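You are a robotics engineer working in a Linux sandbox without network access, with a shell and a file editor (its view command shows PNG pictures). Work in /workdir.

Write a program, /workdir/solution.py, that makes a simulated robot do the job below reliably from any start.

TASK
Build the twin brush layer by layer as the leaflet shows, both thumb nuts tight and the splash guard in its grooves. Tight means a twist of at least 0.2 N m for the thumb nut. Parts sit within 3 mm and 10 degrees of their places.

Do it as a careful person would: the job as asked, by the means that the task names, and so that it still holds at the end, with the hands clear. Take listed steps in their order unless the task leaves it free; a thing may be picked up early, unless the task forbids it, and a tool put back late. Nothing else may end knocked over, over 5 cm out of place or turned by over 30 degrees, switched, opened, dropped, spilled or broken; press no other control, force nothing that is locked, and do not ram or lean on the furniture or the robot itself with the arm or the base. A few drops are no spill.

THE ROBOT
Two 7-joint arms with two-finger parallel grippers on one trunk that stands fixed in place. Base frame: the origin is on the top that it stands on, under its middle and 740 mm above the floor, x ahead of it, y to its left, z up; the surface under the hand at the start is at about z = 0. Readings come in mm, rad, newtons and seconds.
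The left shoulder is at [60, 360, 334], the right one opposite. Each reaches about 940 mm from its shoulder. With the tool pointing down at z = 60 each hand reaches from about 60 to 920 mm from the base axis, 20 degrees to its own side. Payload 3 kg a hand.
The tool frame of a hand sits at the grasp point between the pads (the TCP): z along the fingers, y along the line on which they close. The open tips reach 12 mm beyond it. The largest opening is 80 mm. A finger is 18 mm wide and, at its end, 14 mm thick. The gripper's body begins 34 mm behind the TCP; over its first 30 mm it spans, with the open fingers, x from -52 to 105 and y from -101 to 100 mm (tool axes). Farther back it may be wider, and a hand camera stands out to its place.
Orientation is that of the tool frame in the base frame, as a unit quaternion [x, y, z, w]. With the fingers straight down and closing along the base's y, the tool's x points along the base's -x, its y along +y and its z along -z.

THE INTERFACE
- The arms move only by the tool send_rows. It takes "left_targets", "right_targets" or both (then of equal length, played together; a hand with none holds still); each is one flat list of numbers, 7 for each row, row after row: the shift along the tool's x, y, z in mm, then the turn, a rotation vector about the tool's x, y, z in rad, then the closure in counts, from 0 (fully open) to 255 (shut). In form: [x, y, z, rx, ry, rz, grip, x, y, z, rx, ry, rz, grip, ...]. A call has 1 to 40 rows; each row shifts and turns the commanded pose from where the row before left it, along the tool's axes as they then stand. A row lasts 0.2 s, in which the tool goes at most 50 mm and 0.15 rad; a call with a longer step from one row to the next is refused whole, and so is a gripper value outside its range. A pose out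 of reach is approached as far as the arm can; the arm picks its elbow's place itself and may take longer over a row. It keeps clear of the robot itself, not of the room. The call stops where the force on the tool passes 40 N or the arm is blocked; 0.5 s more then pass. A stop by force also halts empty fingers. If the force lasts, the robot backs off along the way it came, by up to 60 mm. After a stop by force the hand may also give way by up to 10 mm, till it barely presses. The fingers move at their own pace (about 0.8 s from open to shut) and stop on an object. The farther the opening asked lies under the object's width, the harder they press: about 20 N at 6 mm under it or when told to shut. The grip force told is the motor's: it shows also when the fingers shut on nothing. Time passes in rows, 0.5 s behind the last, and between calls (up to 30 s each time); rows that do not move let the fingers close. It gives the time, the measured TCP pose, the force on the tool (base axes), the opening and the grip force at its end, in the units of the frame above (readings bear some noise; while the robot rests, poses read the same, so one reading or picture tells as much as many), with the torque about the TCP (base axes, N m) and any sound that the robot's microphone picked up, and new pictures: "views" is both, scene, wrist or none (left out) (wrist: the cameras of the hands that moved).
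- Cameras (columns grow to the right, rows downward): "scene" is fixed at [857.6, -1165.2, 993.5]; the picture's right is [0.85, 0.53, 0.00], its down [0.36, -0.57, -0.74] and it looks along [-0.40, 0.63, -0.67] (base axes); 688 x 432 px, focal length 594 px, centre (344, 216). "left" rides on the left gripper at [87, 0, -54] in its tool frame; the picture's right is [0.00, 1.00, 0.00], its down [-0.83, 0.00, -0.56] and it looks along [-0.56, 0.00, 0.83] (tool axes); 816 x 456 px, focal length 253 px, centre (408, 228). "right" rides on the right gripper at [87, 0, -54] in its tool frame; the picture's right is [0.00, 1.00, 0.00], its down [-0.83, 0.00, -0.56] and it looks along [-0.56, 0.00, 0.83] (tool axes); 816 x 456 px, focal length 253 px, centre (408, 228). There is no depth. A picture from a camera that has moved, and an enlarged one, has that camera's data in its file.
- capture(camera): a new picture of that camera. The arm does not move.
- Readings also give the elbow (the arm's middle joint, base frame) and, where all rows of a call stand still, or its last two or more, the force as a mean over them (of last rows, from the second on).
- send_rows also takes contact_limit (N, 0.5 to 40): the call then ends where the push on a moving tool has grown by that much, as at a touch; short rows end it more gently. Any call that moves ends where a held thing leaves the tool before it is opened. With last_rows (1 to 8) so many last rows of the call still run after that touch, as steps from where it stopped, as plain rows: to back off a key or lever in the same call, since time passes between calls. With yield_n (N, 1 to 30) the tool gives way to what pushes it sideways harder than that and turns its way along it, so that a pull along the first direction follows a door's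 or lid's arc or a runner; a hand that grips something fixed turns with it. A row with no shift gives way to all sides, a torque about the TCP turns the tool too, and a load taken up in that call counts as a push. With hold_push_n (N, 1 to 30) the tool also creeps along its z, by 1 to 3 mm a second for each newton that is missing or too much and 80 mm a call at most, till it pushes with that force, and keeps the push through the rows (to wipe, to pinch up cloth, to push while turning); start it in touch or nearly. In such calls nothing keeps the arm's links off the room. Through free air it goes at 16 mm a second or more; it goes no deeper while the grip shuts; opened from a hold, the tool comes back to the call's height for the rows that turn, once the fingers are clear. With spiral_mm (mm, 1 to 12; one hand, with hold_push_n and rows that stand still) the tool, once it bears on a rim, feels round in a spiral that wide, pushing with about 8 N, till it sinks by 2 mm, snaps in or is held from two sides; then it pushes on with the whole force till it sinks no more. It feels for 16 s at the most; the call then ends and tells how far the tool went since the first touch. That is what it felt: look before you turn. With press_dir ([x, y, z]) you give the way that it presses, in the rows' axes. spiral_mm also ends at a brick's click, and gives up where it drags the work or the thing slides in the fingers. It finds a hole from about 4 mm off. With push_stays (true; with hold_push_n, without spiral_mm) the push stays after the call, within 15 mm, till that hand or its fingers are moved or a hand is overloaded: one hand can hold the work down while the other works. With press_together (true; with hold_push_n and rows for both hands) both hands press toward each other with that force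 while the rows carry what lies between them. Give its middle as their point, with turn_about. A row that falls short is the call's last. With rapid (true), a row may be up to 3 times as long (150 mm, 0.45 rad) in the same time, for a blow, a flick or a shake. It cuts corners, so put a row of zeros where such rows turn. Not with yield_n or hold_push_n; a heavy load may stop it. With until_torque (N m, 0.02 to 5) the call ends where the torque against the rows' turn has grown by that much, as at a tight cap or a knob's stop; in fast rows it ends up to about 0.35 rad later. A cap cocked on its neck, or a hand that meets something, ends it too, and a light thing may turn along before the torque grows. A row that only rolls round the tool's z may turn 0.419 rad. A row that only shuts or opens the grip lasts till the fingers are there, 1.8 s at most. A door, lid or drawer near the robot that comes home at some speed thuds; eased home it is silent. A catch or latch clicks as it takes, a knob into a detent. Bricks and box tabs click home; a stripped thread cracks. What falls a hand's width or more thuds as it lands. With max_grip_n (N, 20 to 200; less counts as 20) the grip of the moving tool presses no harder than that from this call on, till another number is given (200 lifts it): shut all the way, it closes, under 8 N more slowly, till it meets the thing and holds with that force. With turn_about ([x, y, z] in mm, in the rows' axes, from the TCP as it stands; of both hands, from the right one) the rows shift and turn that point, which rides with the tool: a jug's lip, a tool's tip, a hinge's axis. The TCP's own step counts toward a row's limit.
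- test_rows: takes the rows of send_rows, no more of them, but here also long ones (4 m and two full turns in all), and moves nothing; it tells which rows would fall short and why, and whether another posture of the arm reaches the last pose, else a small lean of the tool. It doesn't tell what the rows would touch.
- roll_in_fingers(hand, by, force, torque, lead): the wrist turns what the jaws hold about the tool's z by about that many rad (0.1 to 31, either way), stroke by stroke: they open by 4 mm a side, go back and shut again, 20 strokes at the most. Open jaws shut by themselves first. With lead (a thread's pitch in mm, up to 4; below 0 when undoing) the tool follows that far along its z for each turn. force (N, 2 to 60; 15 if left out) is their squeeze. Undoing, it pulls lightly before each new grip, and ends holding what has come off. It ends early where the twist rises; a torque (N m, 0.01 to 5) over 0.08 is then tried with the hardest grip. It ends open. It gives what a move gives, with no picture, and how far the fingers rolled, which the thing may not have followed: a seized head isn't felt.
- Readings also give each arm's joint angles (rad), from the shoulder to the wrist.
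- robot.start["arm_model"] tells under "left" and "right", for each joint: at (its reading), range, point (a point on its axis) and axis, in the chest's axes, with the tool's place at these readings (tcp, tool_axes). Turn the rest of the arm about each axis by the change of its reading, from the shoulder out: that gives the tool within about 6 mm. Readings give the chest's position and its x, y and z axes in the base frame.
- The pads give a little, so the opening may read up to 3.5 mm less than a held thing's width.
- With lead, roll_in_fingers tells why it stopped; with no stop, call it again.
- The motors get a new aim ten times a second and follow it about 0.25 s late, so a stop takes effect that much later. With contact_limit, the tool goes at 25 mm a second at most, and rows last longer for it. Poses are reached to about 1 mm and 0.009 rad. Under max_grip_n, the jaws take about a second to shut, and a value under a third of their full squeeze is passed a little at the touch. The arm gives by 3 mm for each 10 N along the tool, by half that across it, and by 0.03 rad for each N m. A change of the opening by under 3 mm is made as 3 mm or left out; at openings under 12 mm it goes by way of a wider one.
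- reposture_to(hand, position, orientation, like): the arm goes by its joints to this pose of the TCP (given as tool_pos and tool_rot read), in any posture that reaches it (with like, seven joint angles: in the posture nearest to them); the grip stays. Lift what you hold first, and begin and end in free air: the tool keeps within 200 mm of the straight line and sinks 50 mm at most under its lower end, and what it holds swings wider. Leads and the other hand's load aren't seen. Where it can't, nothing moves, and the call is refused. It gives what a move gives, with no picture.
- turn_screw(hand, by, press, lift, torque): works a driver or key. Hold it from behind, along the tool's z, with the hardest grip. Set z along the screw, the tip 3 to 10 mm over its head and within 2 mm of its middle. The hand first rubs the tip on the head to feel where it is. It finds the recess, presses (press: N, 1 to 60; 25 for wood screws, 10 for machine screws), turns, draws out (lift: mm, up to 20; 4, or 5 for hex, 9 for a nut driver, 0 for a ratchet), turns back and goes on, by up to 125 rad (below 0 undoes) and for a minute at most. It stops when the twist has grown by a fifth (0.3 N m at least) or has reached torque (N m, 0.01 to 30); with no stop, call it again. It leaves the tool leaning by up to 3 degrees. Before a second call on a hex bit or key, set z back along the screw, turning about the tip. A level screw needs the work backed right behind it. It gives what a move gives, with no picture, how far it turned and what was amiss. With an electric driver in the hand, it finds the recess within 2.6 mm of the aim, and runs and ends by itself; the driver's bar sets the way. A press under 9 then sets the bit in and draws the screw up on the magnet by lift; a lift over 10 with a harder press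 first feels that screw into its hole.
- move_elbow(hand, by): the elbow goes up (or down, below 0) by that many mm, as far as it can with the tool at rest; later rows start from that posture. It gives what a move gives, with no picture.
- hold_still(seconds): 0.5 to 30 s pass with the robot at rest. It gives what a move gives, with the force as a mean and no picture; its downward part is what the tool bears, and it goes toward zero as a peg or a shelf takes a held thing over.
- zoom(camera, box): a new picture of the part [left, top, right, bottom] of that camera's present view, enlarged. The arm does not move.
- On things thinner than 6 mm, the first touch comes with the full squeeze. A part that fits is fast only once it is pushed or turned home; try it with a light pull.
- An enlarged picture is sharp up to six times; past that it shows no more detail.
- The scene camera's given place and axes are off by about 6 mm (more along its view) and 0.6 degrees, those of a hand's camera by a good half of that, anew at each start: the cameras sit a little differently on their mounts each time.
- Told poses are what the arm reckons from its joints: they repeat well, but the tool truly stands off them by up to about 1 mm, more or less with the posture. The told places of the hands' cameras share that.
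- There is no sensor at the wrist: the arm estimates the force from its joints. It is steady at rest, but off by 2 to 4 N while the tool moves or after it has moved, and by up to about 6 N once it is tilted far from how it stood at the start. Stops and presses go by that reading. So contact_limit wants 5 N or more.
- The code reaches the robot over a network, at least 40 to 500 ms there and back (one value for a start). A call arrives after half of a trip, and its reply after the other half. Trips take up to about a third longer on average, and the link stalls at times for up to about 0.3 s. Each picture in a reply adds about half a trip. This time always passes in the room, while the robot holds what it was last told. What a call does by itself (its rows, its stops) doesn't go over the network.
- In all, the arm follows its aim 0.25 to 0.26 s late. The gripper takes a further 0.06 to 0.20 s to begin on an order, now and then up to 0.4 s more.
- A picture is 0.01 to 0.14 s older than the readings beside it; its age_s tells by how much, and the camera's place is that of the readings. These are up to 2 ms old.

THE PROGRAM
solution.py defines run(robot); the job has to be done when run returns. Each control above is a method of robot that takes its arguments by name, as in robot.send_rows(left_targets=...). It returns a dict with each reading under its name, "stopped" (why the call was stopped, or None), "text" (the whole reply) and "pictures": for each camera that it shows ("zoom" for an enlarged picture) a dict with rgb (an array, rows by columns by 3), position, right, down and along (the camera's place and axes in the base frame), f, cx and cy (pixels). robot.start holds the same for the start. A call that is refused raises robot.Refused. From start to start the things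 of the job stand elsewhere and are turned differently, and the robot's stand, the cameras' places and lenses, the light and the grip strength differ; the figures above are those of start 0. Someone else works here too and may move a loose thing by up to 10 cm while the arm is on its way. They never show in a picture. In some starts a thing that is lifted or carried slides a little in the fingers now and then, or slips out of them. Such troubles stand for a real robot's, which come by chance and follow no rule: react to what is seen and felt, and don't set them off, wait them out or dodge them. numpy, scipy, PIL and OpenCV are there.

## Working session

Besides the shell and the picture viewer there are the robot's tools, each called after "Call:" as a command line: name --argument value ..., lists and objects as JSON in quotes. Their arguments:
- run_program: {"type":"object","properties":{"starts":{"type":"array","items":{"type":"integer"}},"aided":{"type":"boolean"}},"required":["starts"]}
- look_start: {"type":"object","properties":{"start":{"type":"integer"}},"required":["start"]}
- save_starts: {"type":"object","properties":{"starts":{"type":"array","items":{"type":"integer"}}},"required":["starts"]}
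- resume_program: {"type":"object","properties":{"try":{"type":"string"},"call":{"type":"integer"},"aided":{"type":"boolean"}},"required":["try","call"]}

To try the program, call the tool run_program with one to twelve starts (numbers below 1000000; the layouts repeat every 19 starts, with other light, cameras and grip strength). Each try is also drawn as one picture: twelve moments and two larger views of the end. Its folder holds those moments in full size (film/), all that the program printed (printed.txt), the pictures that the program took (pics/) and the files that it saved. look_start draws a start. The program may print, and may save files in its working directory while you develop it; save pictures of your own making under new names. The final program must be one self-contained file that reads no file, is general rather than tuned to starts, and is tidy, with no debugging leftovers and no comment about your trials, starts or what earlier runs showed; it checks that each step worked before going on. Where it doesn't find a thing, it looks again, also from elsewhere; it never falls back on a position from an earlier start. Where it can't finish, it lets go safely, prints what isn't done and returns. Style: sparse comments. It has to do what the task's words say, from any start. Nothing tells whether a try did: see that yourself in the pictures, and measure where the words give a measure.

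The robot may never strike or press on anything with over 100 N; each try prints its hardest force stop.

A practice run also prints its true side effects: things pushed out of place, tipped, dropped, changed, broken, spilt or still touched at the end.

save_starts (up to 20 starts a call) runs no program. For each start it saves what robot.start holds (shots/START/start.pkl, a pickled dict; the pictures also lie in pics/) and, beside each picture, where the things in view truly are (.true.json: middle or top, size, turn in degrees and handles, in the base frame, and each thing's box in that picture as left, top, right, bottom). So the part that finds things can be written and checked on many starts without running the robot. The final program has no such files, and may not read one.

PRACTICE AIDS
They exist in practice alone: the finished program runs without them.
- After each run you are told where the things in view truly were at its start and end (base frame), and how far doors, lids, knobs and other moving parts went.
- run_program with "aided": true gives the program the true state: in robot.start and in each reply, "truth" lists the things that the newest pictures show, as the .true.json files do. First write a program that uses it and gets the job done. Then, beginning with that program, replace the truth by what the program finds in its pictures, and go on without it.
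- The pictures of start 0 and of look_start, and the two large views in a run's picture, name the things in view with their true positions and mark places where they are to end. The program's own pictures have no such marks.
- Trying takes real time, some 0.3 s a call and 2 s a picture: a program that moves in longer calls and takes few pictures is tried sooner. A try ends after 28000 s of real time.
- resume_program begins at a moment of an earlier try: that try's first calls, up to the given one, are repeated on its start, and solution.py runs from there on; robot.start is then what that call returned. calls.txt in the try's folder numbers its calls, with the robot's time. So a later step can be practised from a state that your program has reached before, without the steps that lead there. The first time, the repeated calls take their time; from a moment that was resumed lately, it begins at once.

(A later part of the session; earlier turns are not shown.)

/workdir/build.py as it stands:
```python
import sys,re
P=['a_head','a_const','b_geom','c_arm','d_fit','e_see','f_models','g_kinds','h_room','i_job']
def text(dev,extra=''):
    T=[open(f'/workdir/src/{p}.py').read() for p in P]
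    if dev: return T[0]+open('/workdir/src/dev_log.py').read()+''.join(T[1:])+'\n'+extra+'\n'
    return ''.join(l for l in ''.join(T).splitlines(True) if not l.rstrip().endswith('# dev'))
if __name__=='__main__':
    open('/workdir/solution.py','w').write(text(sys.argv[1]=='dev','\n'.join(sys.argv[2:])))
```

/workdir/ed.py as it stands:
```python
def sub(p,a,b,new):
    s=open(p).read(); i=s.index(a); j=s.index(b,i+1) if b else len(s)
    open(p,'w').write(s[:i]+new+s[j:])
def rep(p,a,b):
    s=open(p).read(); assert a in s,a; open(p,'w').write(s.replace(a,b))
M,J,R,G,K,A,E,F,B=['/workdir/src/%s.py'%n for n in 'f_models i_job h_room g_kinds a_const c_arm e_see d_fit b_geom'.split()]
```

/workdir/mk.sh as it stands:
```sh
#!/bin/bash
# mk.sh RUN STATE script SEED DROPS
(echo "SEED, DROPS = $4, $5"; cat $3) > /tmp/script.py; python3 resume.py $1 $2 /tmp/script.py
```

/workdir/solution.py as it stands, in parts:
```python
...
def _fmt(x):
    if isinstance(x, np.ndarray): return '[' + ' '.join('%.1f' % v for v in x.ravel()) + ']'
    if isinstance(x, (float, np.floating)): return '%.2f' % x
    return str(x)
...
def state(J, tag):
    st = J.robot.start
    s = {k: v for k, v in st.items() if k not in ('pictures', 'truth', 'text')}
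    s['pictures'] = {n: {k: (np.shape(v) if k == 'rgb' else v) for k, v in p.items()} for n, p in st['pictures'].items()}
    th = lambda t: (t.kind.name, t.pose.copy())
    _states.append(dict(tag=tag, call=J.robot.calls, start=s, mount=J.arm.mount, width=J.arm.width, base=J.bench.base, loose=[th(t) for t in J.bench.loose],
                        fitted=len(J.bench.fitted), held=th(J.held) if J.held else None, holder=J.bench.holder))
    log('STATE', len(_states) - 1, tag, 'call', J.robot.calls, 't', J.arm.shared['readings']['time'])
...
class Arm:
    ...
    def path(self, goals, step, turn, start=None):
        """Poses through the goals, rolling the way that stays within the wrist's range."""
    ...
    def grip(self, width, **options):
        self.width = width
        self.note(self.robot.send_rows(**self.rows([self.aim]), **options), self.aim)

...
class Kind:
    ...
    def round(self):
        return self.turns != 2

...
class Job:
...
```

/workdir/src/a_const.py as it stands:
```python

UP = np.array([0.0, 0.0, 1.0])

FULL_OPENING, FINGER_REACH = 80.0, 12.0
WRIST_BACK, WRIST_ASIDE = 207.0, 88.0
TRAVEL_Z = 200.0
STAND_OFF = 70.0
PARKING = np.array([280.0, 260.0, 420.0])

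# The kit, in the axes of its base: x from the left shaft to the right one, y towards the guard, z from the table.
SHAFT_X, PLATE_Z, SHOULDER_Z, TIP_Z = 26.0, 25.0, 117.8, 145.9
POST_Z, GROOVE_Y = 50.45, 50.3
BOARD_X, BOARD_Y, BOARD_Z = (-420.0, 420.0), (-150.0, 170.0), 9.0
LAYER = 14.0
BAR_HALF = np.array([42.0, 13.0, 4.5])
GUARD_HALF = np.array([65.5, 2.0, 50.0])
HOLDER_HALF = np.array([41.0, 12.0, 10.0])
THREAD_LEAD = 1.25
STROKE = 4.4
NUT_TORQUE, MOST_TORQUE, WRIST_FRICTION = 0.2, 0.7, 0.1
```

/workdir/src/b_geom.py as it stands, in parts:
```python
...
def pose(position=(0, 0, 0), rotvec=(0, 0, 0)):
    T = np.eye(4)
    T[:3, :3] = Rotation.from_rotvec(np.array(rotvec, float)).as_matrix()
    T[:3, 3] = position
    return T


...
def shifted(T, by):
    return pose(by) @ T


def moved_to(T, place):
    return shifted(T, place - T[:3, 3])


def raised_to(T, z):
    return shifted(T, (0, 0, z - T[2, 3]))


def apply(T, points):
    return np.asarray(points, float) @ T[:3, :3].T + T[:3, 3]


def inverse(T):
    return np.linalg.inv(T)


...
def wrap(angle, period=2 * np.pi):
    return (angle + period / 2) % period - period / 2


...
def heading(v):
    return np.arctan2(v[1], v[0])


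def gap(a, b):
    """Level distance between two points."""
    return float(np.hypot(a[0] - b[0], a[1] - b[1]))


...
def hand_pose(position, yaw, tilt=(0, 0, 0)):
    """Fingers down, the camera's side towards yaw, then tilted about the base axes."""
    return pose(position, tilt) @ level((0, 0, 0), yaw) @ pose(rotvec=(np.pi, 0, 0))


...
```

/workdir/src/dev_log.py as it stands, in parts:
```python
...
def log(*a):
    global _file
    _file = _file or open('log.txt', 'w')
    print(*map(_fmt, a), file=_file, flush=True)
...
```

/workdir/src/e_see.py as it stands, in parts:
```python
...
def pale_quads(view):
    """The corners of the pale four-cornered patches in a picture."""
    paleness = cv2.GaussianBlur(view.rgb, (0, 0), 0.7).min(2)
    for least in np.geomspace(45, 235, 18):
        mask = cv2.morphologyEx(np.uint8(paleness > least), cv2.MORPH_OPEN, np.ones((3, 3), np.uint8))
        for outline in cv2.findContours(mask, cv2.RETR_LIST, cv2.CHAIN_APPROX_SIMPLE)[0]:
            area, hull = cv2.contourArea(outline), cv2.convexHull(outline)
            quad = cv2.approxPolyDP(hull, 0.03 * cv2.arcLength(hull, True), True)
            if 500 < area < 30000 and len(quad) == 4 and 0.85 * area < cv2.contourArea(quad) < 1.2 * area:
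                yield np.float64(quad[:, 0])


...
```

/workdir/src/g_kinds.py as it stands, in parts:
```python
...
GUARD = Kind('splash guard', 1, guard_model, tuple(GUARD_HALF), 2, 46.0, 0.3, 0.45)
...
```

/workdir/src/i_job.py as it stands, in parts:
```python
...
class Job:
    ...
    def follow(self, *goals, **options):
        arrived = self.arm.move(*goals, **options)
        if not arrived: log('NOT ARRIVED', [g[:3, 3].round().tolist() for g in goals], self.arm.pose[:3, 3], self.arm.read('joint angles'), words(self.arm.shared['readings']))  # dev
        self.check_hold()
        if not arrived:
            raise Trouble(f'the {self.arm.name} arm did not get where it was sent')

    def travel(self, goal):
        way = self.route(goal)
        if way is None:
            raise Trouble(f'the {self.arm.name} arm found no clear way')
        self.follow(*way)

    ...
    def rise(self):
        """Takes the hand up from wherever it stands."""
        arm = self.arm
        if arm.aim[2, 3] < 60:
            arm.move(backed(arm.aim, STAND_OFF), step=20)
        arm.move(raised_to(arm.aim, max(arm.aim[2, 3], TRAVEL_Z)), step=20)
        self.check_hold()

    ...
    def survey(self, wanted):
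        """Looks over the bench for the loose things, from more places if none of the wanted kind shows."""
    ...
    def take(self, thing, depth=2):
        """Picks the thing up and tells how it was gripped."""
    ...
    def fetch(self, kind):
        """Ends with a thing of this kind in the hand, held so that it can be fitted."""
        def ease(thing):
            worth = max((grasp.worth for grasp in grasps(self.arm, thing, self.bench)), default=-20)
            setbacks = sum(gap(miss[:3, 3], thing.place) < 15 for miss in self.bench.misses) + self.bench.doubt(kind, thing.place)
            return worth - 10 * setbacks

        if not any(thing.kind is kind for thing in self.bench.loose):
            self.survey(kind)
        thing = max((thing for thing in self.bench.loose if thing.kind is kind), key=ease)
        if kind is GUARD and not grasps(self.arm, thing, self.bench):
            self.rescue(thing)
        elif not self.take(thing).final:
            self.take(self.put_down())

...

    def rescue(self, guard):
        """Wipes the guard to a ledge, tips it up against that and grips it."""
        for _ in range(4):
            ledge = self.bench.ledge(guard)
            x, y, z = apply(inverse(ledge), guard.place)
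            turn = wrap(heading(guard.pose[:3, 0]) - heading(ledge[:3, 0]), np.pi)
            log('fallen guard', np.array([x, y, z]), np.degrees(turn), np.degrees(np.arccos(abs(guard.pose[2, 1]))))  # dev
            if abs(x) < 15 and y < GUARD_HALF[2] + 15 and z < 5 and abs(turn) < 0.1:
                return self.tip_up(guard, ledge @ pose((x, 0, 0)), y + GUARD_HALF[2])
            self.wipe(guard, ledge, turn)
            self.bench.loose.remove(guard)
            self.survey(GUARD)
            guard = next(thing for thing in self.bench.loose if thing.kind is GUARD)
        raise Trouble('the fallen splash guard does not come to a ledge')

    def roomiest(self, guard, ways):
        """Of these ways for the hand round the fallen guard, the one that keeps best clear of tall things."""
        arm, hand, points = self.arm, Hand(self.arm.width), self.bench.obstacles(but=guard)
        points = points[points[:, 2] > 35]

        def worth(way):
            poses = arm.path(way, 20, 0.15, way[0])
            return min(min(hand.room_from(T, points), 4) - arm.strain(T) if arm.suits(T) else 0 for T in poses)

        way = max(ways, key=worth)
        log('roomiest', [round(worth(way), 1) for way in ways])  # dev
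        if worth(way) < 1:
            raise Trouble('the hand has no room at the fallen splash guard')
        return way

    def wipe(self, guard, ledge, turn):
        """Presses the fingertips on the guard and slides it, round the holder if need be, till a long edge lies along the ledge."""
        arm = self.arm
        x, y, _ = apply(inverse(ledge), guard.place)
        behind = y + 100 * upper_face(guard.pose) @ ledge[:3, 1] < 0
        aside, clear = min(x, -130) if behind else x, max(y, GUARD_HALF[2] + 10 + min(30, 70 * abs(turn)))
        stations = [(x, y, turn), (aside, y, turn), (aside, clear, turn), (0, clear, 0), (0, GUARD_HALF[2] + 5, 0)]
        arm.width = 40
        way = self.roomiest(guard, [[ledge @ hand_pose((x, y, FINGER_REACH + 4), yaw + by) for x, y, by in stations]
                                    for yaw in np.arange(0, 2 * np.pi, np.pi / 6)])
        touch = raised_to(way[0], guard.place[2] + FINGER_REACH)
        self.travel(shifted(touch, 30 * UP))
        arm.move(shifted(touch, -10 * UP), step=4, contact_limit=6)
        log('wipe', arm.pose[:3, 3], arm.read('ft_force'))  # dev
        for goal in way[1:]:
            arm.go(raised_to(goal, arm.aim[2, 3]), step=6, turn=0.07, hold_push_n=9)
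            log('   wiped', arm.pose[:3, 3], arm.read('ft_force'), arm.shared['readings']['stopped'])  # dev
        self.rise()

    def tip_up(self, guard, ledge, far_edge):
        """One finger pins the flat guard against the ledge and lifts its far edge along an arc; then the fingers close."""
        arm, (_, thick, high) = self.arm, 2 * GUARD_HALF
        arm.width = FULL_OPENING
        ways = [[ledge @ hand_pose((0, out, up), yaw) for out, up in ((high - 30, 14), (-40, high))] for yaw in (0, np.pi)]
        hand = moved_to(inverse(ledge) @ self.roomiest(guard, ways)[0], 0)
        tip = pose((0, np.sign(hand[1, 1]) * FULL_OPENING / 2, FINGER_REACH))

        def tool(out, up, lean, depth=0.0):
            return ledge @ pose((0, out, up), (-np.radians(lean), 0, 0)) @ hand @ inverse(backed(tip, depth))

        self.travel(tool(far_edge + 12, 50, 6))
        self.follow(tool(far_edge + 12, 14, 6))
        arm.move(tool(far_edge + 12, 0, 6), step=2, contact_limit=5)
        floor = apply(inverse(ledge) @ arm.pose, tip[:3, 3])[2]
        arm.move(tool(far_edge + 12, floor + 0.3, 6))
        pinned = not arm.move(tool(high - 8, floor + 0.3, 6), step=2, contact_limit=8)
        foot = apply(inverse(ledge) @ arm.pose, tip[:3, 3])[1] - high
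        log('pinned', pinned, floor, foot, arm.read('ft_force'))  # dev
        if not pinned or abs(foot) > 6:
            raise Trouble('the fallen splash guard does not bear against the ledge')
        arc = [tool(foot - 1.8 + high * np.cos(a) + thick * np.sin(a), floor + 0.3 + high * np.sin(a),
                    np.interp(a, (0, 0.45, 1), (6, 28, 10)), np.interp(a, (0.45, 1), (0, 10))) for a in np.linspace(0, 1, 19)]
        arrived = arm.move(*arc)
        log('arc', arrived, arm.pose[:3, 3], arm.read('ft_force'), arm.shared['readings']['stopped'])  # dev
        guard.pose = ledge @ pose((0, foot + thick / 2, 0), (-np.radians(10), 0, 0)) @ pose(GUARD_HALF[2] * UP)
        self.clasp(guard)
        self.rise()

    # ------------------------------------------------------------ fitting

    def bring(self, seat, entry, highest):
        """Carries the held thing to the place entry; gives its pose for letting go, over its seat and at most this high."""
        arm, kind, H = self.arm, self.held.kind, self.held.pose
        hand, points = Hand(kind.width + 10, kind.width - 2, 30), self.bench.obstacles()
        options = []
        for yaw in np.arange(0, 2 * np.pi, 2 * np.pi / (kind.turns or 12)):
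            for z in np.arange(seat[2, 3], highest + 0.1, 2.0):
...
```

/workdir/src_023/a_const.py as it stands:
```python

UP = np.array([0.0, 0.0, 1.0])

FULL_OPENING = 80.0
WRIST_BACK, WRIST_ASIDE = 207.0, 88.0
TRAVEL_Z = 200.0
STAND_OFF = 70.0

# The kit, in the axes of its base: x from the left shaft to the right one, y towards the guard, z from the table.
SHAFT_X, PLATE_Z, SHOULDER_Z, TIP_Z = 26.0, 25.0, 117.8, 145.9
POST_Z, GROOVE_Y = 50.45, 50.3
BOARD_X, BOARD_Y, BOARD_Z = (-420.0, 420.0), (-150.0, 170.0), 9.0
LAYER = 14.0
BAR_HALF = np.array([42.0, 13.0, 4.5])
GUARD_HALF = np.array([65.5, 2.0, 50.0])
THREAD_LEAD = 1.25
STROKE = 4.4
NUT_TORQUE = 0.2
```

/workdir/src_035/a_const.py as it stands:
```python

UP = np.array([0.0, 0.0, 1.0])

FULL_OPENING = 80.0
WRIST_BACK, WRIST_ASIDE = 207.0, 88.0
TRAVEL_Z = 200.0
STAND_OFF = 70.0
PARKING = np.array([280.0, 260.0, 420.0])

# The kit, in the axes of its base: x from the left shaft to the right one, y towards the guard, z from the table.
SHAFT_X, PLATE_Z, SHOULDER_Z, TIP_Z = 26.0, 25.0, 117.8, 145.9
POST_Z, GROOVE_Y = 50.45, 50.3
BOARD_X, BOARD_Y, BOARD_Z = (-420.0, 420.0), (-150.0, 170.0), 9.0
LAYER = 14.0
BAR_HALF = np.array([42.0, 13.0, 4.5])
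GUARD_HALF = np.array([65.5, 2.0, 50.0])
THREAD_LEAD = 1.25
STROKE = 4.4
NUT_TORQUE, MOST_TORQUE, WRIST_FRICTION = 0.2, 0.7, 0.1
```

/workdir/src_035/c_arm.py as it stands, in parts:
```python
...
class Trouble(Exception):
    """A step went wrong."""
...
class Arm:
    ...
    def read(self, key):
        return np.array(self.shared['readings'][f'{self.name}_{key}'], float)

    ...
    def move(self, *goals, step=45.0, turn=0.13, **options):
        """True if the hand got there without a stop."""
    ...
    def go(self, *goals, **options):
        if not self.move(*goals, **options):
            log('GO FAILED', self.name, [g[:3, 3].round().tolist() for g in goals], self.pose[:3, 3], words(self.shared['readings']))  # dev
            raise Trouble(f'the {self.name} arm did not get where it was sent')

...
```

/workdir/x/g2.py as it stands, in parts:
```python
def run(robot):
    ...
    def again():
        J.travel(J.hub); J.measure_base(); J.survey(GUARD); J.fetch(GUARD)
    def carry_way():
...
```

```bash
cd /workdir && grep -n "def gap" -A3 src/b_geom.py && cat > s.py <<'EOF'
from ed import *
rep(K,'HOLDER_HALF = np.array([41.0, 12.0, 10.0])','HOLDER_HALF = np.array([41.0, 10.0, 10.0])')
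sub(J,'    def tip_up(','    # ------------------------------------------------------------ fitting','''    def stand_up(self, guard, ledge, far_edge):
        """One fingertip pins the flat guard against the ledge and lifts its far edge along an arc till it stands."""
        arm, (_, thick, high) = self.arm, 2 * GUARD_HALF
        arm.width = FULL_OPENING
        ways = [[ledge @ hand_pose((0, out, up), yaw) for out, up in ((high - 25, 14), (-40, high))] for yaw in (0, np.pi)]
        hand = moved_to(inverse(ledge) @ self.roomiest(guard, ways)[0], 0)
        tip = pose((0, np.sign(hand[1, 1]) * FULL_OPENING / 2, FINGER_REACH))

        def tool(out, up=0.7):
            return ledge @ pose((0, out, up), (-0.07, 0, 0)) @ hand @ inverse(tip)

        self.travel(tool(far_edge + 15, 50))
        self.follow(tool(far_edge + 15, 12), tool(far_edge + 15), step=6)
        arm.move(tool(high - 6), step=3)
        wall = apply(inverse(ledge) @ arm.pose, tip[:3, 3])[1] - high
        log('pinned', wall, ledge[:3, :3].T @ arm.read('ft_force'))  # dev
        if wall < -4:
            raise Trouble('the fallen splash guard does not bear against the ledge')
        arm.move(tool(wall + high + 14), step=3)
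        reach = high - 2.5
        arc = [tool(wall + reach * np.cos(a) + 3 * np.sin(a), reach * np.sin(a) + np.cos(a)) for a in np.radians(np.arange(0, 91, 3))]
        self.follow(*arc, tool(wall + 3, high + 10), step=6)
        guard.pose = ledge @ pose((0, wall + thick / 2, high / 2))

''')
sub(J,'    def rescue(','    def roomiest(','''    def rescue(self, guard):
        """Wipes the guard to a ledge and stands it up against that; gives it as it then stands."""
        for _ in range(4):
            ledge = self.bench.ledge(guard)
            x, y, z = apply(inverse(ledge), guard.place)
            turn = wrap(heading(guard.pose[:3, 0]) - heading(ledge[:3, 0]), np.pi)
            log('fallen guard', np.array([x, y, z]), np.degrees(turn), np.degrees(np.arccos(abs(guard.pose[2, 1]))))  # dev
            if abs(x) < 15 and 0 < y < GUARD_HALF[2] + 15 and z < 5 and abs(turn) < 0.1:
                self.stand_up(guard, ledge @ pose((x, 0, 0)), y + GUARD_HALF[2])
                return guard
            self.wipe(guard, ledge, turn)
            self.survey(GUARD)
            guard = next(thing for thing in self.bench.loose if thing.kind is GUARD)
        raise Trouble('the fallen splash guard does not come to a ledge')

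''')
rep(J,'''            self.rescue(thing)
        elif not self.take(thing).final:''','''            thing = self.rescue(thing)
        if not self.take(thing).final:''')
rep(J,'''            arm.go(raised_to(goal, arm.aim[2, 3]), step=6, turn=0.07, hold_push_n=9)
''','''            arm.move(raised_to(goal, arm.aim[2, 3]), step=6, turn=0.07, hold_push_n=9)
''')
rep(J,'''arm.shared['readings']['stopped'])  # dev
        self.rise()

    def stand_up''','''arm.shared['readings']['stopped'])  # dev
            if gap(arm.aim[:3, 3], goal[:3, 3]) > 8:
                break
        self.rise()

    def stand_up''')
EOF
python3 s.py && sed -i 's/^        J.fetch(GUARD)$/        J.persist(lambda: J.fetch(GUARD), again)/' x/g2.py && ./mk.sh 035_start40 17 x/g2.py 2 5
```

```text
50:def gap(a, b):
51-    """Level distance between two points."""
52-    return float(np.hypot(a[0] - b[0], a[1] - b[1]))
53-
resume at call 665 STEP splash guard [ 0.  50.3 75. ]
```

Call:
resume_program --try "035_start40" --call 665 --aided true

```text
start 40: the program ran to its end; ended at 1499 s after 410 calls; force stops 2, the hardest at 40 N; side effects: none; picture: runs/048_start40/film.png
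truly, at the start (base frame, mm): blue brush ring middle [189.0, -160.0, 16.0], turned -111.0 degrees; spacer middle [596.0, -405.0, 16.0], turned -45.0 degrees; yellow brush ring middle [477.0, -407.0, 16.0], turned -34.0 degrees; spacer middle [525.0, -181.0, 16.0], turned -103.0 degrees; blue brush ring middle [463.0, -115.0, 16.0], turned -118.0 degrees; spacer middle [612.0, -243.0, 16.0], turned -39.0 degrees; yellow brush ring middle [550.0, -349.0, 16.0], turned -162.0 degrees; blue brush ring middle [221.0, -353.0, 7.0], turned -112.0 degrees; spacer middle [633.0, -322.0, 16.0], turned 23.0 degrees; yellow brush ring middle [425.0, -468.0, 15.0], turned -140.0 degrees; blue brush ring middle [257.0, -95.0, 16.0], turned -166.0 degrees; spacer middle [660.0, -604.0, 16.0], turned -58.0 degrees; bridge bar middle [357.0, -322.0, 21.0], turned -45.0 degrees; splash guard middle [283.0, 35.0, 59.0], turned -45.0 degrees; thumb nut middle [185.0, 76.0, 18.0], turned -141.0 degrees; thumb nut middle [733.0, -480.0, 18.0], turned -75.0 degrees
truly, at the end (base frame, mm): blue brush ring middle [410.0, -232.0, 88.0], turned -106.0 degrees; spacer middle [446.0, -269.0, 60.0], turned -45.0 degrees; yellow brush ring middle [446.0, -269.0, 46.0], turned 15.0 degrees; spacer middle [410.0, -233.0, 102.0], turned -106.0 degrees; blue brush ring middle [410.0, -232.0, 60.0], turned -107.0 degrees; spacer middle [410.0, -232.0, 74.0], turned 14.0 degrees; yellow brush ring middle [446.0, -269.0, 74.0], turned -165.0 degrees; spacer middle [446.0, -269.0, 88.0], turned -105.0 degrees; blue brush ring middle [409.0, -232.0, 116.0], turned -107.0 degrees; spacer middle [409.0, -232.0, 46.0], turned 14.0 degrees; yellow brush ring middle [446.0, -269.0, 102.0], turned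 -45.0 degrees; spacer middle [446.0, -270.0, 116.0], turned 135.0 degrees; blue brush ring middle [410.0, -233.0, 32.0], turned 133.0 degrees; spacer middle [446.0, -269.0, 32.0], turned 15.0 degrees; bridge bar middle [427.0, -251.0, 127.0], turned -46.0 degrees; splash guard middle [452.0, -91.0, 11.0], turned -45.0 degrees
Trouble: dropped.
ANOMALY 40 stops so far: 1, the hardest at 40 N / stopped in row 9 (right hand): the force on the tool passed its limit at 40 N (the readings are from after the stop); the commanded pose is now the measured one
ANOMALY 44 stops so far: 2, the hardest at 40 N / stopped in row 4 (right hand): the force on the tool passed its limit at 40 N (the readings are from after the stop); the commanded pose is now the measured one
Trouble: dropped.
Trouble: the splash guard is no longer where it was seen.
Trouble: dropped.
Trouble: dropped.
Trouble: dropped.
Trouble: the hand has no room at the fallen splash guard.
Trouble: the hand has no room at the fallen splash guard.
Trouble: the hand has no room at the fallen splash guard.
gave up the trouble does not go away
Not fitted: splash guard.
```

```bash
cd /workdir && grep -v -E "^(base|guard fits|survey|gripped|CALL)" runs/048_start40/log.txt | cut -c1-200 | sed 's/np.float64//g' | head -110
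```

```text
examine splash guard 0.76 [283.4 35.0 59.0] 0.00
grasp [283.4 35.0 105.0] roll 28.96 tilt 0.00 rel 0.00 fold 366.50 room 5.00
DROP 0 6 31 [-236.3 95.5 172.1] [([330.0, -72.0, 18.0], -33.0, 91)] call 13
TROUBLE Trouble('dropped') 861.00
examine splash guard 0.88 [330.3 -72.9 17.8] 85.85
fallen guard [-110.0 32.2 8.8] 12.27 5.31
roomiest [(3.2), (4.0), (4.0), (4.0), (4.0), (4.0), (4.0), (4.0), (4.0), (3.4), 0, 0]
ANOMALY call 40 send_rows t 898.50 [330.5, -72.6, 35.0] [0.63, 0.307, 0.126, 2.695, -0.255, 0.15, 1.058] stops so far: 1, the hardest at 40 N / stopped in row 9 (right hand): the force on the tool pas
wipe [330.5 -72.6 35.0] [0.4 0.5 2.2]
   wiped [330.6 -72.5 34.8] [-1.1 -0.6 6.8] None
   wiped [300.9 -101.3 24.9] [2.7 3.7 8.9] None
   wiped [222.7 -26.5 24.7] [3.4 -2.0 10.4] None
ANOMALY call 44 send_rows t 907.70 [233.2, -14.8, 24.9] [1.025, 0.33, 0.049, 2.716, -0.129, 0.099, 1.466] stops so far: 2, the hardest at 40 N / stopped in row 4 (right hand): the force on the tool pa
   wiped [233.2 -14.8 24.9] [0.4 -0.7 1.0] stopped in row 4 (right hand): the force on the tool passed its limit at 40 N (the readings are from after the stop); the commanded pose is now the measured 
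examine splash guard 0.85 [242.7 -10.5 10.9] 89.98
fallen guard [-4.0 50.5 1.9] 0.02 0.07
roomiest [(3.2), (4.0)]
pinned -0.17 [1.3 16.8 5.8]
examine splash guard 0.76 [278.0 23.2 59.0] 0.00
grasp [278.0 23.2 105.0] roll 29.00 tilt 0.00 rel 0.00 fold 353.52 room 5.00
in hand splash guard 0.77 [-0.3 0.0 45.7] change [-0.4 0.0 -0.2] [0.1 -0.2 0.1]
HELD 0.77 [([278.0, 24.0, 129.0], -46.0, 0)]
DROP 1 13 31 [-165.7 83.2 169.0] [([377.0, -27.0, 11.0], -50.0, 90)] call 84
TROUBLE Trouble('dropped') 976.30
examine splash guard 0.90 [377.9 -28.1 10.8] 90.34
fallen guard [-111.6 -33.2 1.8] -4.73 0.35
roomiest [(0.0), (1.0), (3.3), (2.1), (2.4), (1.3), (0.5), (1.0), (1.6), (-0.1), (-0.1), 0
wipe [376.4 -27.7 24.7] [0.8 0.1 2.0]
   wiped [392.1 -39.9 24.8] [-4.5 2.8 10.0] None
   wiped [322.5 -110.4 25.1] [1.8 2.9 7.4] None
   wiped [230.4 -18.6 24.9] [2.4 -1.8 8.0] None
   wiped [236.5 -11.4 24.9] [-1.5 -2.7 8.2] None
examine splash guard 0.81 [237.9 -11.1 11.3] 89.96
fallen guard [-1.1 54.4 2.3] 0.13 0.09
roomiest [(3.2), (4.0)]
pinned -1.04 [-1.7 14.5 4.7]
examine splash guard 0.31 [273.9 32.9 59.0] 0.00
TROUBLE Trouble('the splash guard is no longer where it was seen') 1083.10
REPOSTURE [-0.0 -0.6 0.3 2.4 0.2 1.3 -0.9]
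examine splash guard 0.86 [240.7 -7.4 10.8] 90.05
fallen guard [-0.4 49.8 1.8] 0.07 0.12
roomiest [(3.2), (4.0)]
pinned -0.35 [-0.5 14.1 8.1]
examine splash guard 0.76 [275.2 26.0 59.0] 0.00
grasp [275.2 26.0 105.0] roll 28.62 tilt 0.00 rel 0.00 fold 354.66 room 5.00
in hand splash guard 0.73 [-0.0 -0.1 45.5] change [0.1 -0.1 -0.4] [0.3 -0.5 -0.3]
HELD 0.73 [([275.0, 26.0, 129.0], -46.0, 180)]
DROP 2 6 31 [-235.3 84.5 171.4] [([306.0, -6.0, 59.0], -46.0, 179)] call 193
TROUBLE Trouble('dropped') 1162.00
examine splash guard 0.76 [305.4 -7.3 59.0] 0.00
examine splash guard 0.76 [306.1 -6.9 59.0] 0.00
grasp [306.1 -6.9 105.0] roll 33.62 tilt 0.00 rel 0.00 fold 343.14 room 5.00
in hand splash guard 0.72 [-0.3 0.2 45.8] change [-0.3 0.2 0.1] [-0.5 -0.2 0.1]
HELD 0.72 [([306.0, -6.0, 129.0], -46.0, 180)]
ANOMALY call 231 send_rows t 1213.90 [364.2, -70.0, 170.1] [0.843, -0.079, -0.075, 2.642, -0.08, 0.595, -1.506] heard: thud / stops so far: 2, the hardest at 40 N
DROP 3 8 27 [-173.9 82.1 170.1] [([344.0, -117.0, 11.0], -49.0, 90)] call 232
TROUBLE Trouble('dropped') 1213.90
examine splash guard 0.48 [344.3 -116.9 7.9] 96.68
examine splash guard 0.26 [526.7 -182.2 59.0] 0.00
examine splash guard 0.06 [764.7 -297.9 109.0] 16.99
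examine splash guard 0.84 [343.7 -118.3 11.2] 90.22
fallen guard [-151.7 54.5 2.2] -4.14 0.41
roomiest [(3.2), (4.0), (1.4), (0.0), (2.1), (0.0), (0.0), (4.0), (1.4), (-0.3), 0, 0]
wipe [344.2 -117.8 25.1] [0.9 0.8 2.1]
   wiped [344.1 -117.9 25.1] [2.7 0.6 7.4] None
   wiped [336.7 -124.9 24.8] [2.4 3.3 7.0] None
   wiped [230.1 -18.6 24.9] [3.7 -2.6 10.4] None
   wiped [236.1 -10.6 24.9] [-0.2 1.0 9.0] None
examine splash guard 0.85 [236.8 -11.1 10.9] 89.98
fallen guard [-0.3 55.1 1.9] -0.22 0.13
roomiest [(3.2), (4.0)]
pinned -0.87 [-0.2 15.6 2.3]
examine splash guard 0.78 [275.2 27.4 59.0] 0.00
grasp [275.2 27.4 105.0] roll 28.45 tilt 0.00 rel -0.00 fold 355.79 room 5.00
in hand splash guard 0.78 [-0.3 0.0 44.9] change [-0.6 0.0 -0.4] [-0.0 -0.0 0.1]
HELD 0.78 [([275.0, 28.0, 130.0], -45.0, 180)]
DROP 4 22 31 [-78.9 81.9 163.5] [([424.0, -120.0, 59.0], -45.0, 169)] call 329
TROUBLE Trouble('dropped') 1385.90
ANOMALY call 330 send_rows t 1387.20 [429.9, -137.7, 200.2] [2.005, -1.114, -1.452, 2.478, -1.094, 1.253, -1.063] heard: thud / stops so far: 2, the hardest at 40 N
REPOSTURE [-0.0 -0.6 0.3 2.4 0.2 1.3 -0.9]
examine splash guard 0.75 [451.2 -90.7 10.5] 91.64
fallen guard [-207.7 -41.3 1.5] -0.75 1.65
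roomiest [(0.0), (0.0), (0.0), (0.0), (0.0), (0.0), (0.0), (0.0), (0.0), (-0.6), 0, (-0.8)
TROUBLE Trouble('the hand has no room at the fallen splash guard') 1424.00
examine splash guard 0.79 [452.7 -91.5 10.1] 90.27
fallen guard [-209.3 -41.8 1.1] -0.63 0.30
roomiest [(0.0), (0.0), (0.0), (0.0), (0.0), (0.0), (0.0), (0.0), (0.0), (-0.6), 0, (-0.8)
TROUBLE Trouble('the hand has no room at the fallen splash guard') 1458.40
examine splash guard 0.79 [452.6 -91.6 9.9] 90.11
fallen guard [-209.3 -41.6 0.9] -0.66 0.17
roomiest [(0.0), (0.0), (0.0), (0.0), (0.0), (0.0), (0.0), (0.0), (0.0), (-0.6), 0, (-0.8)
TROUBLE Trouble('the hand has no room at the fallen splash guard') 1491.90
```

```bash
cd /workdir && cat > s.py <<'EOF'
from ed import *
rep(J,'''        aside, clear = min(x, -130) if behind else x, max(y, GUARD_HALF[2] + 10 + min(30, 70 * abs(turn)))
        stations = [(x, y, turn), (aside, y, turn), (aside, clear, turn), (0, clear, 0), (0, GUARD_HALF[2] + 5, 0)]
''','''        aside, near = -CORRIDOR if behind or x < -CORRIDOR else x, GUARD_HALF[2] + 14
        clear = max(y, near + min(30, 70 * abs(turn)))
        stations = [(x, y, turn), (aside, y, turn), (aside, clear, turn), (0, clear, 0), (0, near, 0)]
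''')
rep(J,"0 < y < GUARD_HALF[2] + 15","0 < y < GUARD_HALF[2] + 25")
rep(J,'''        self.travel(shifted(touch, 30 * UP))
        arm.move(shifted(touch, -10 * UP), step=4, contact_limit=6)''','''        self.travel(shifted(touch, 25 * UP))
        arm.move(shifted(touch, -10 * UP), step=2, contact_limit=6)''')
rep(K,'THREAD_LEAD = 1.25','CORRIDOR = 130.0  # from the guard\'s holder to the middle of the gap between it and the base\nTHREAD_LEAD = 1.25')
EOF
python3 s.py && ./mk.sh 035_start40 17 x/g2.py 5 6
```

```text
resume at call 665 STEP splash guard [ 0.  50.3 75. ]
```

Call:
resume_program --try "035_start40" --call 665 --aided true

```text
start 40: the program ran to its end; ended at 1631 s after 486 calls; force stops 0; side effects: none; picture: runs/049_start40/film.png
truly, at the start (base frame, mm): blue brush ring middle [189.0, -160.0, 16.0], turned -111.0 degrees; spacer middle [596.0, -405.0, 16.0], turned -45.0 degrees; yellow brush ring middle [477.0, -407.0, 16.0], turned -34.0 degrees; spacer middle [525.0, -181.0, 16.0], turned -103.0 degrees; blue brush ring middle [463.0, -115.0, 16.0], turned -118.0 degrees; spacer middle [612.0, -243.0, 16.0], turned -39.0 degrees; yellow brush ring middle [550.0, -349.0, 16.0], turned -162.0 degrees; blue brush ring middle [221.0, -353.0, 7.0], turned -112.0 degrees; spacer middle [633.0, -322.0, 16.0], turned 23.0 degrees; yellow brush ring middle [425.0, -468.0, 15.0], turned -140.0 degrees; blue brush ring middle [257.0, -95.0, 16.0], turned -166.0 degrees; spacer middle [660.0, -604.0, 16.0], turned -58.0 degrees; bridge bar middle [357.0, -322.0, 21.0], turned -45.0 degrees; splash guard middle [283.0, 35.0, 59.0], turned -45.0 degrees; thumb nut middle [185.0, 76.0, 18.0], turned -141.0 degrees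; thumb nut middle [733.0, -480.0, 18.0], turned -75.0 degrees
truly, at the end (base frame, mm): blue brush ring middle [410.0, -232.0, 88.0], turned -106.0 degrees; spacer middle [446.0, -268.0, 60.0], turned -45.0 degrees; yellow brush ring middle [446.0, -268.0, 46.0], turned 15.0 degrees; spacer middle [410.0, -232.0, 102.0], turned -107.0 degrees; blue brush ring middle [410.0, -232.0, 60.0], turned -107.0 degrees; spacer middle [410.0, -232.0, 74.0], turned 14.0 degrees; yellow brush ring middle [446.0, -268.0, 74.0], turned -165.0 degrees; spacer middle [447.0, -268.0, 88.0], turned -105.0 degrees; blue brush ring middle [410.0, -231.0, 116.0], turned -107.0 degrees; spacer middle [410.0, -231.0, 46.0], turned 14.0 degrees; yellow brush ring middle [447.0, -268.0, 102.0], turned -46.0 degrees; spacer middle [447.0, -269.0, 116.0], turned 134.0 degrees; blue brush ring middle [410.0, -232.0, 32.0], turned 133.0 degrees; spacer middle [446.0, -268.0, 32.0], turned 15.0 degrees; bridge bar middle [427.0, -250.0, 127.0], turned -46.0 degrees; splash guard middle [464.0, -215.0, 75.0], turned -45.0 degrees
Trouble: dropped.
Trouble: dropped.
Trouble: the splash guard is no longer where it was seen.
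Trouble: dropped.
Trouble: dropped.
Trouble: dropped.
Trouble: dropped.
Trouble: the splash guard is no longer where it was seen.
The twin brush is built.
```

```bash
cd /workdir && grep -E "^(DROP|pinned|TROUBLE|fallen|examine|REPOST|levelled)" runs/049_start40/log.txt | cut -c1-130 | head -90
```

```text
examine splash guard 0.75 [283.3 35.1 59.0] 0.00
DROP 0 18 31 [-118.3 86.3 166.3] [([398.0, -96.0, 59.0], -46.0, 0)] call 13
TROUBLE Trouble('dropped') 862.10
examine splash guard 0.67 [397.2 -96.3 59.0] 0.00
examine splash guard 0.71 [398.4 -96.5 59.0] 0.00
DROP 1 0 14 [-121.7 88.6 173.5] [([342.0, -114.0, 11.0], -45.0, 90)] call 67
TROUBLE Trouble('dropped') 948.00
examine splash guard 0.84 [342.4 -115.5 10.2] 89.60
fallen guard [-148.8 53.5 1.2] -0.57 0.47
examine splash guard 0.83 [230.4 -18.5 11.2] 89.90
fallen guard [-1.1 64.9 2.2] 0.07 0.44
pinned -1.24 [-1.4 16.5 3.4]
examine splash guard 0.31 [270.6 30.1 59.0] 0.00
TROUBLE Trouble('the splash guard is no longer where it was seen') 1051.60
REPOSTURE [-0.0 -0.6 0.3 2.4 0.2 1.3 -0.9]
examine splash guard 0.72 [235.9 -11.3 11.0] 89.21
fallen guard [0.2 56.0 2.0] -0.21 0.82
pinned -1.62 [0.7 11.8 5.7]
examine splash guard 0.73 [275.5 27.2 59.0] 0.00
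DROP 2 1 31 [-285.4 82.6 174.4] [([268.0, 33.0, 59.0], -47.0, 0)] call 175
TROUBLE Trouble('dropped') 1130.50
examine splash guard 0.79 [267.3 32.3 59.0] 0.00
examine splash guard 0.75 [267.5 31.9 59.0] 0.00
DROP 3 10 32 [-205.9 79.8 169.7] [([332.0, -92.0, 11.0], -47.0, 90)] call 214
TROUBLE Trouble('dropped') 1182.90
examine splash guard 0.88 [332.3 -92.6 10.7] 89.96
fallen guard [-125.4 44.6 1.7] -1.99 0.26
examine splash guard 0.80 [228.2 -17.8 11.0] 89.49
fallen guard [1.0 65.9 2.0] 0.37 0.63
pinned -2.16 [-2.0 8.3 3.0]
examine splash guard 0.68 [276.6 27.0 59.0] 0.00
DROP 4 9 31 [-206.2 85.4 170.3] [([311.0, -77.0, 11.0], -37.0, 90)] call 285
TROUBLE Trouble('dropped') 1299.50
REPOSTURE [-0.0 -0.6 0.3 2.4 0.2 1.3 -0.9]
examine splash guard 0.82 [311.0 -78.2 10.2] 89.94
fallen guard [-100.2 49.6 1.2] 7.85 0.07
examine splash guard 0.74 [227.5 -16.9 11.1] 90.26
fallen guard [2.1 65.9 2.1] 0.47 0.27
pinned -1.87 [0.6 7.9 4.3]
examine splash guard 0.74 [274.6 28.8 59.0] 0.00
DROP 5 12 31 [-177.8 87.7 169.2] [([321.0, -82.0, 11.0], -46.0, 90)] call 359
TROUBLE Trouble('dropped') 1422.90
examine splash guard 0.77 [320.9 -83.6 9.8] 90.26
fallen guard [-111.0 46.3 0.8] -0.81 0.60
examine splash guard 0.83 [229.2 -16.2 11.3] 89.94
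fallen guard [1.4 64.2 2.3] -0.40 0.23
pinned -2.75 [-1.1 12.1 4.4]
examine splash guard 0.26 [278.6 39.5 59.0] 0.00
TROUBLE Trouble('the splash guard is no longer where it was seen') 1528.70
REPOSTURE [-0.0 -0.6 0.3 2.4 0.2 1.3 -0.9]
examine splash guard 0.78 [234.5 -10.9 10.8] 89.33
fallen guard [1.4 56.7 1.8] -0.13 0.71
pinned -2.22 [1.5 12.0 4.8]
examine splash guard 0.80 [276.1 28.0 59.0] 0.00
levelled [0.1 -0.3 0.3] [0.2 -0.1 -0.1]
```

```bash
cd /workdir && sed -i 's/HOLDER_HALF = np.array(\[41.0, 10.0, 10.0\])/HOLDER_HALF = np.array([41.0, 9.0, 10.0])/' src/a_const.py && python3 - <<'EOF'
import glob,re
for f in sorted(glob.glob('runs/0[0-3]*_start*/log.txt')):
    L=open(f).read().splitlines()
    for i,l in enumerate(L):
        if 'TROUBLE' in l and 'left the fingers' in l:
            g=[x for x in L[max(0,i-25):i] if x.startswith('grasp')]
            n=[x for x in L[max(0,i-3):i] if x.startswith('NOT ARR')]
            print(f[5:17], l[16:60], '|', g[-1][:28] if g else '', '|', re.sub(r'\[[-0-9. ]*\] (stop|hear).*','',n[-1])[12:130] if n else L[i-1][:100])
EOF
```

```text
016_start17/ sh guard left the fingers 1073.70 | grasp [268.4 43.4 120.5] rol | left_elbow: [-133.9, 492.
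016_start5/l er left the fingers 245.70 | grasp [462.2 -134.5 23.6] ro | gripped 23.00 [0.1]
023_start0/l  ring left the fingers 531.20 | grasp [525.1 -495.6 22.9] ro | left_elbow: [-133.1, 493.1, 
023_start25/ er left the fingers 142.70 | grasp [632.2 -582.7 23.6] ro | gripped 23.10 [0.1]
023_start25/  ring left the fingers 501.50 | grasp [205.0 -134.6 25.2] ro | left_elbow: [-125.9, 505.
023_start28/  ring left the fingers 424.50 | grasp [148.9 -172.5 26.5] ro | gripped 46.60 [0.1]
023_start30/ er left the fingers 242.00 | grasp [698.3 -328.0 23.7] ro | gripped 22.80 [0.0]
023_start32/ er left the fingers 147.70 | grasp [470.1 -117.8 23.7] ro | gripped 22.90 [0.0]
023_start35/  ring left the fingers 80.90 | grasp [339.3 -134.5 23.7] ro | gripped 46.20 [0.1]
023_start35/ sh guard left the fingers 808.90 | grasp [283.5 35.1 105.0] rol | left_elbow: [-135.9, 489.0, 561.0
023_start4/l er left the fingers 117.70 | grasp [624.4 -513.7 23.0] ro | gripped 22.40 [0.0]
033_start15/ 'the thumb nut left the fingers') 659.70 | grasp [730.3 -517.5 26.4] ro | [[730.0, -517.0, 96.0]] [730.6 -518.2 96.3] 
033_start25/ 'the blue ring left the fingers') 352.00 | grasp [143.5 36.1 23.1] roll | [[144.0, 36.0, 93.0]] [143.6 36.1 93.4] 
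033_start36/ 'the thumb nut left the fingers') 922.50 | grasp [94.8 2.4 29.3] roll 5 | [[118.0, 2.0, 94.0]] [118.3 2.9 93.8] 
035_start38/ 'the blue ring left the fingers') 161.70 | grasp [315.5 -67.1 24.6] rol |    stage 108.00 [0.4 0.1 113.6] [-0.1 0.0 0.0] [-0.4 0.8 0.4] False
035_start42/ 'the blue ring left the fingers') 376.00 | grasp [203.0 -192.2 25.5] ro | [[406.0, -213.0, 214.0], [410.0, -231.0, 175.0]] [281.0 -185.5 132.1] 
035_start42/ 'the splash guard left the fingers') 988.60 | grasp [283.4 35.6 105.0] rol | [[283.0, 36.0, 175.0]] [283.1 35.1 174.8] 
035_start50/ 'the bridge bar left the fingers') 629.40 | grasp [567.0 -518.3 23.1] ro | [[567.0, -518.0, 93.0]] [567.7 -517.8 91.8] 
035_start50/ 'the bridge bar left the fingers') 670.80 | grasp [562.3 -520.1 23.2] ro | [[563.0, -520.0, 209.0], [427.0, -251.0, 174.0]] [555.8 -505.1 207.7] 
```

```bash
cd /workdir && grep -n -B14 -A12 "TROUBLE" runs/035_start38/log.txt | cut -c1-210 | head -60; grep -h -E "^in hand" runs/035_start*/log.txt | python3 -c "
import sys,re
for l in sys.stdin:
    m=re.findall(r'\[([^\]]*)\]',l); c=[float(x) for x in m[1].split()]; r=[float(x) for x in m[2].split()]
    if max(map(abs,c))>2.5 or max(map(abs,r))>5: print(l.strip())
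" | head -30
```

```text
3-examine splash guard 0.80 [282.9 35.3 59.0] 0.00
4-survey [('blu', 313, 83, 16), ('blu', 321, -465, 7), ('blu', 339, -137, 16), ('blu', 118, -170, 13), ('yel', 506, -498, 16), ('yel', 667, -358, 16), ('yel', 224, -271, 14), ('bri', 357, -322, 20), ('thu', 182
5-MAKE ROOM bridge bar [356.9 -322.1 20.5]
6-examine bridge bar 0.74 [356.5 -321.9 20.8] 2.78
7-examine bridge bar 0.65 [357.4 -322.0 21.3] 0.39
8-examine bridge bar 0.79 [356.6 -321.7 21.1] 3.21
9-grasp [342.9 -335.4 31.7] roll -95.04 tilt 3.21 rel 0.00 fold 224.59 room 2.11
10-gripped 25.30 [20.1]
11-in hand bridge bar 0.62 [-1.1 0.2 10.6] change [-1.0 0.2 1.5] [-4.3 -0.1 0.1]
12-put down [600.1 -435.4 9.0] [0.3 -0.2 0.6] [-0.1 1.2 0.8]
13-STATE 0 STEP blue ring [-26.   0.  32.] call 56 t 89.40
14-examine blue ring 0.79 [339.1 -134.2 17.3] 0.00
15-grasp [339.1 -134.2 24.3] roll -95.24 tilt 0.00 rel -0.00 fold 289.71 room 5.00
16-gripped 46.40 [0.0]
17:TROUBLE Trouble('the fingers did not close on the blue ring') 106.50
18-base 3 0.71 [-0.0 0.0] -45.05
19-on base blue ring 0.36 [1.1 4.1 74.8]
20-survey [('blu', 315, -67, 16), ('blu', 320, -466, 7), ('blu', 311, 81, 16), ('blu', 118, -170, 13), ('yel', 507, -497, 16), ('yel', 670, -360, 16), ('yel', 223, -269, 14), ('bri', 598, -435, 20), ('thu', 181
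21-examine blue ring 0.70 [315.5 -67.1 17.6] 0.00
22-grasp [315.5 -67.1 24.6] roll 29.84 tilt 0.00 rel -0.00 fold 317.60 room 3.12
23-gripped 57.00 [20.1]
24-in hand blue ring 0.71 [-0.5 0.2 7.5] change [-0.7 0.2 0.4] [-0.4 0.3 -0.6]
25-   stage 160.90 [-0.0 0.9 161.4] [-0.2 -0.0 0.5] [-0.9 0.1 -0.4] True
26-   stage 156.90 [-0.0 -0.4 156.7] [-0.2 -0.0 -0.1] [0.0 -0.1 -0.4] True
27-   stage 140.80 [0.2 -0.3 141.3] [-0.2 -0.0 -0.1] [0.1 1.1 0.5] True
28-   stage 133.80 [-0.0 0.6 132.9] [0.4 0.1 0.0] [1.3 0.6 1.6] True
29-   stage 129.80 [-0.0 -0.7 130.3] [-0.0 -0.0 -0.2] [0.7 0.7 0.4] True
30-   stage 108.00 [0.4 0.1 113.6] [-0.1 0.0 0.0] [-0.4 0.8 0.4] False
31:TROUBLE Trouble('the blue ring left the fingers') 161.70
32-base 3 0.67 [-0.2 0.0] -45.06
33-on base blue ring 0.60 [-0.3 -0.3 0.3]
34-on base blue ring 0.60 [-0.5 -0.3 0.6]
35-base 3 0.70 [-0.1 0.0] -44.91
36-STATE 1 STEP spacer [26.  0. 32.] call 119 t 172.20
37-examine spacer 0.80 [539.5 -202.9 16.9] 0.00
38-grasp [539.5 -202.9 23.9] roll 4.36 tilt 0.00 rel -0.00 fold 429.06 room 3.94
39-gripped 34.00 [20.3]
40-in hand spacer 0.69 [-0.2 0.1 6.7] change [0.2 0.1 0.0] [0.2 0.0 -0.0]
41-   stage 160.90 [0.1 0.2 160.7] [-0.2 -0.2 -0.1] [0.3 0.7 1.8] True
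42-   stage 156.90 [-0.0 0.0 157.5] [0.2 0.5 -0.0] [-0.1 1.3 0.1] True
43-   stage 140.80 [0.1 -0.2 140.7] [0.4 -0.1 -0.0] [1.3 -0.8 0.9] True
in hand spacer 0.65 [1.3 -0.1 6.7] change [0.2 -0.1 0.6] [-0.4 0.0 6.6]
in hand thumb nut 0.85 [0.0 -0.1 11.0] change [0.3 -0.1 3.5] [-0.0 -0.1 -0.0]
in hand bridge bar 0.66 [-0.1 0.1 11.2] change [0.0 0.1 1.3] [-8.0 0.2 -0.2]
in hand bridge bar 0.73 [-3.0 0.0 12.2] change [0.3 0.0 1.0] [-5.7 -0.3 -0.8]
in hand spacer 0.67 [-1.0 0.0 6.7] change [-0.8 0.0 -0.3] [0.1 0.1 -10.4]
in hand spacer 0.67 [-1.3 0.0 7.5] change [-0.3 0.0 0.1] [-0.2 0.1 6.0]
in hand spacer 0.73 [-0.7 -0.1 7.3] change [0.2 -0.1 -0.5] [0.4 -0.1 -5.3]
in hand spacer 0.73 [-0.4 0.1 11.3] change [-0.3 0.1 4.3] [0.0 0.4 -0.5]
in hand splash guard 0.84 [-0.7 0.1 49.2] change [-0.6 0.1 3.3] [-0.5 -0.4 0.3]
in hand spacer 0.68 [0.3 0.1 13.7] change [0.0 0.1 6.1] [0.5 -0.1 -5.5]
in hand spacer 0.76 [0.3 0.1 10.4] change [0.5 0.1 3.7] [-0.2 -0.7 3.0]
```

```bash
cd /workdir && cat > x/inject.py <<'EOF'
_bring, _rng, _done = Job.bring, np.random.default_rng(), set()
def _inject(self, seat, entry, highest):
    arm, kind, key = self.arm, self.held.kind, len(self.bench.fitted)
    if kind is GUARD or key in _done or _rng.random() > CHANCE or key < FIRST:
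        _done.add(key)
        return _bring(self, seat, entry, highest)
    _done.add(key)
    ways = []
    self.follow = lambda *w, **o: ways.append(w)
    try: _bring(self, seat, entry, highest)
    finally: del self.follow
    fine = arm.path(ways[0], 5, 0.05)
    back = np.cumsum([0] + [np.linalg.norm(a[:3, 3] - b[:3, 3]) for a, b in zip(fine[::-1], fine[-2::-1])])[::-1]
    d = max(0, _rng.uniform(-25, 200))
    k = int(np.argmin(np.abs(back - d)))
    arm.move(*fine[:k:6], fine[k] @ pose(_rng.uniform(-1.5, 1.5, 3)))
    self.held = None; arm.grip(min(80, kind.width + 14))
    r = self.robot.capture(camera='right')
    r2 = self.robot.capture(camera='scene')
    near = {tuple(t['centre']): t for t in r['truth'] + r2['truth'] if kind.name.split()[0] in t['name']}.values()
    kit = lambda t: apply(inverse(self.bench.base), t['centre'])
    near = [t for t in near if np.hypot(*kit(t)[:2]) < 170 and not any(p.kind is kind and np.linalg.norm(kit(t) - p.place) < 4 for p in self.bench.fitted)]
    log('DROP', key, kind.name, 'd', round(d), 'from', apply(inverse(self.bench.base), arm.pose[:3, 3]), 'call', self.robot.calls, '->', [(_fmt(kit(t)), t['tilt']) for t in near])
    state(self, 'DROPPED')
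    raise Trouble('injected drop')
Job.bring = _inject
EOF
python3 build.py dev "CHANCE, FIRST = 0.6, 0" "$(cat x/inject.py)" && python3 -c "import ast;ast.parse(open('solution.py').read())"
```

```text
(no output)
```

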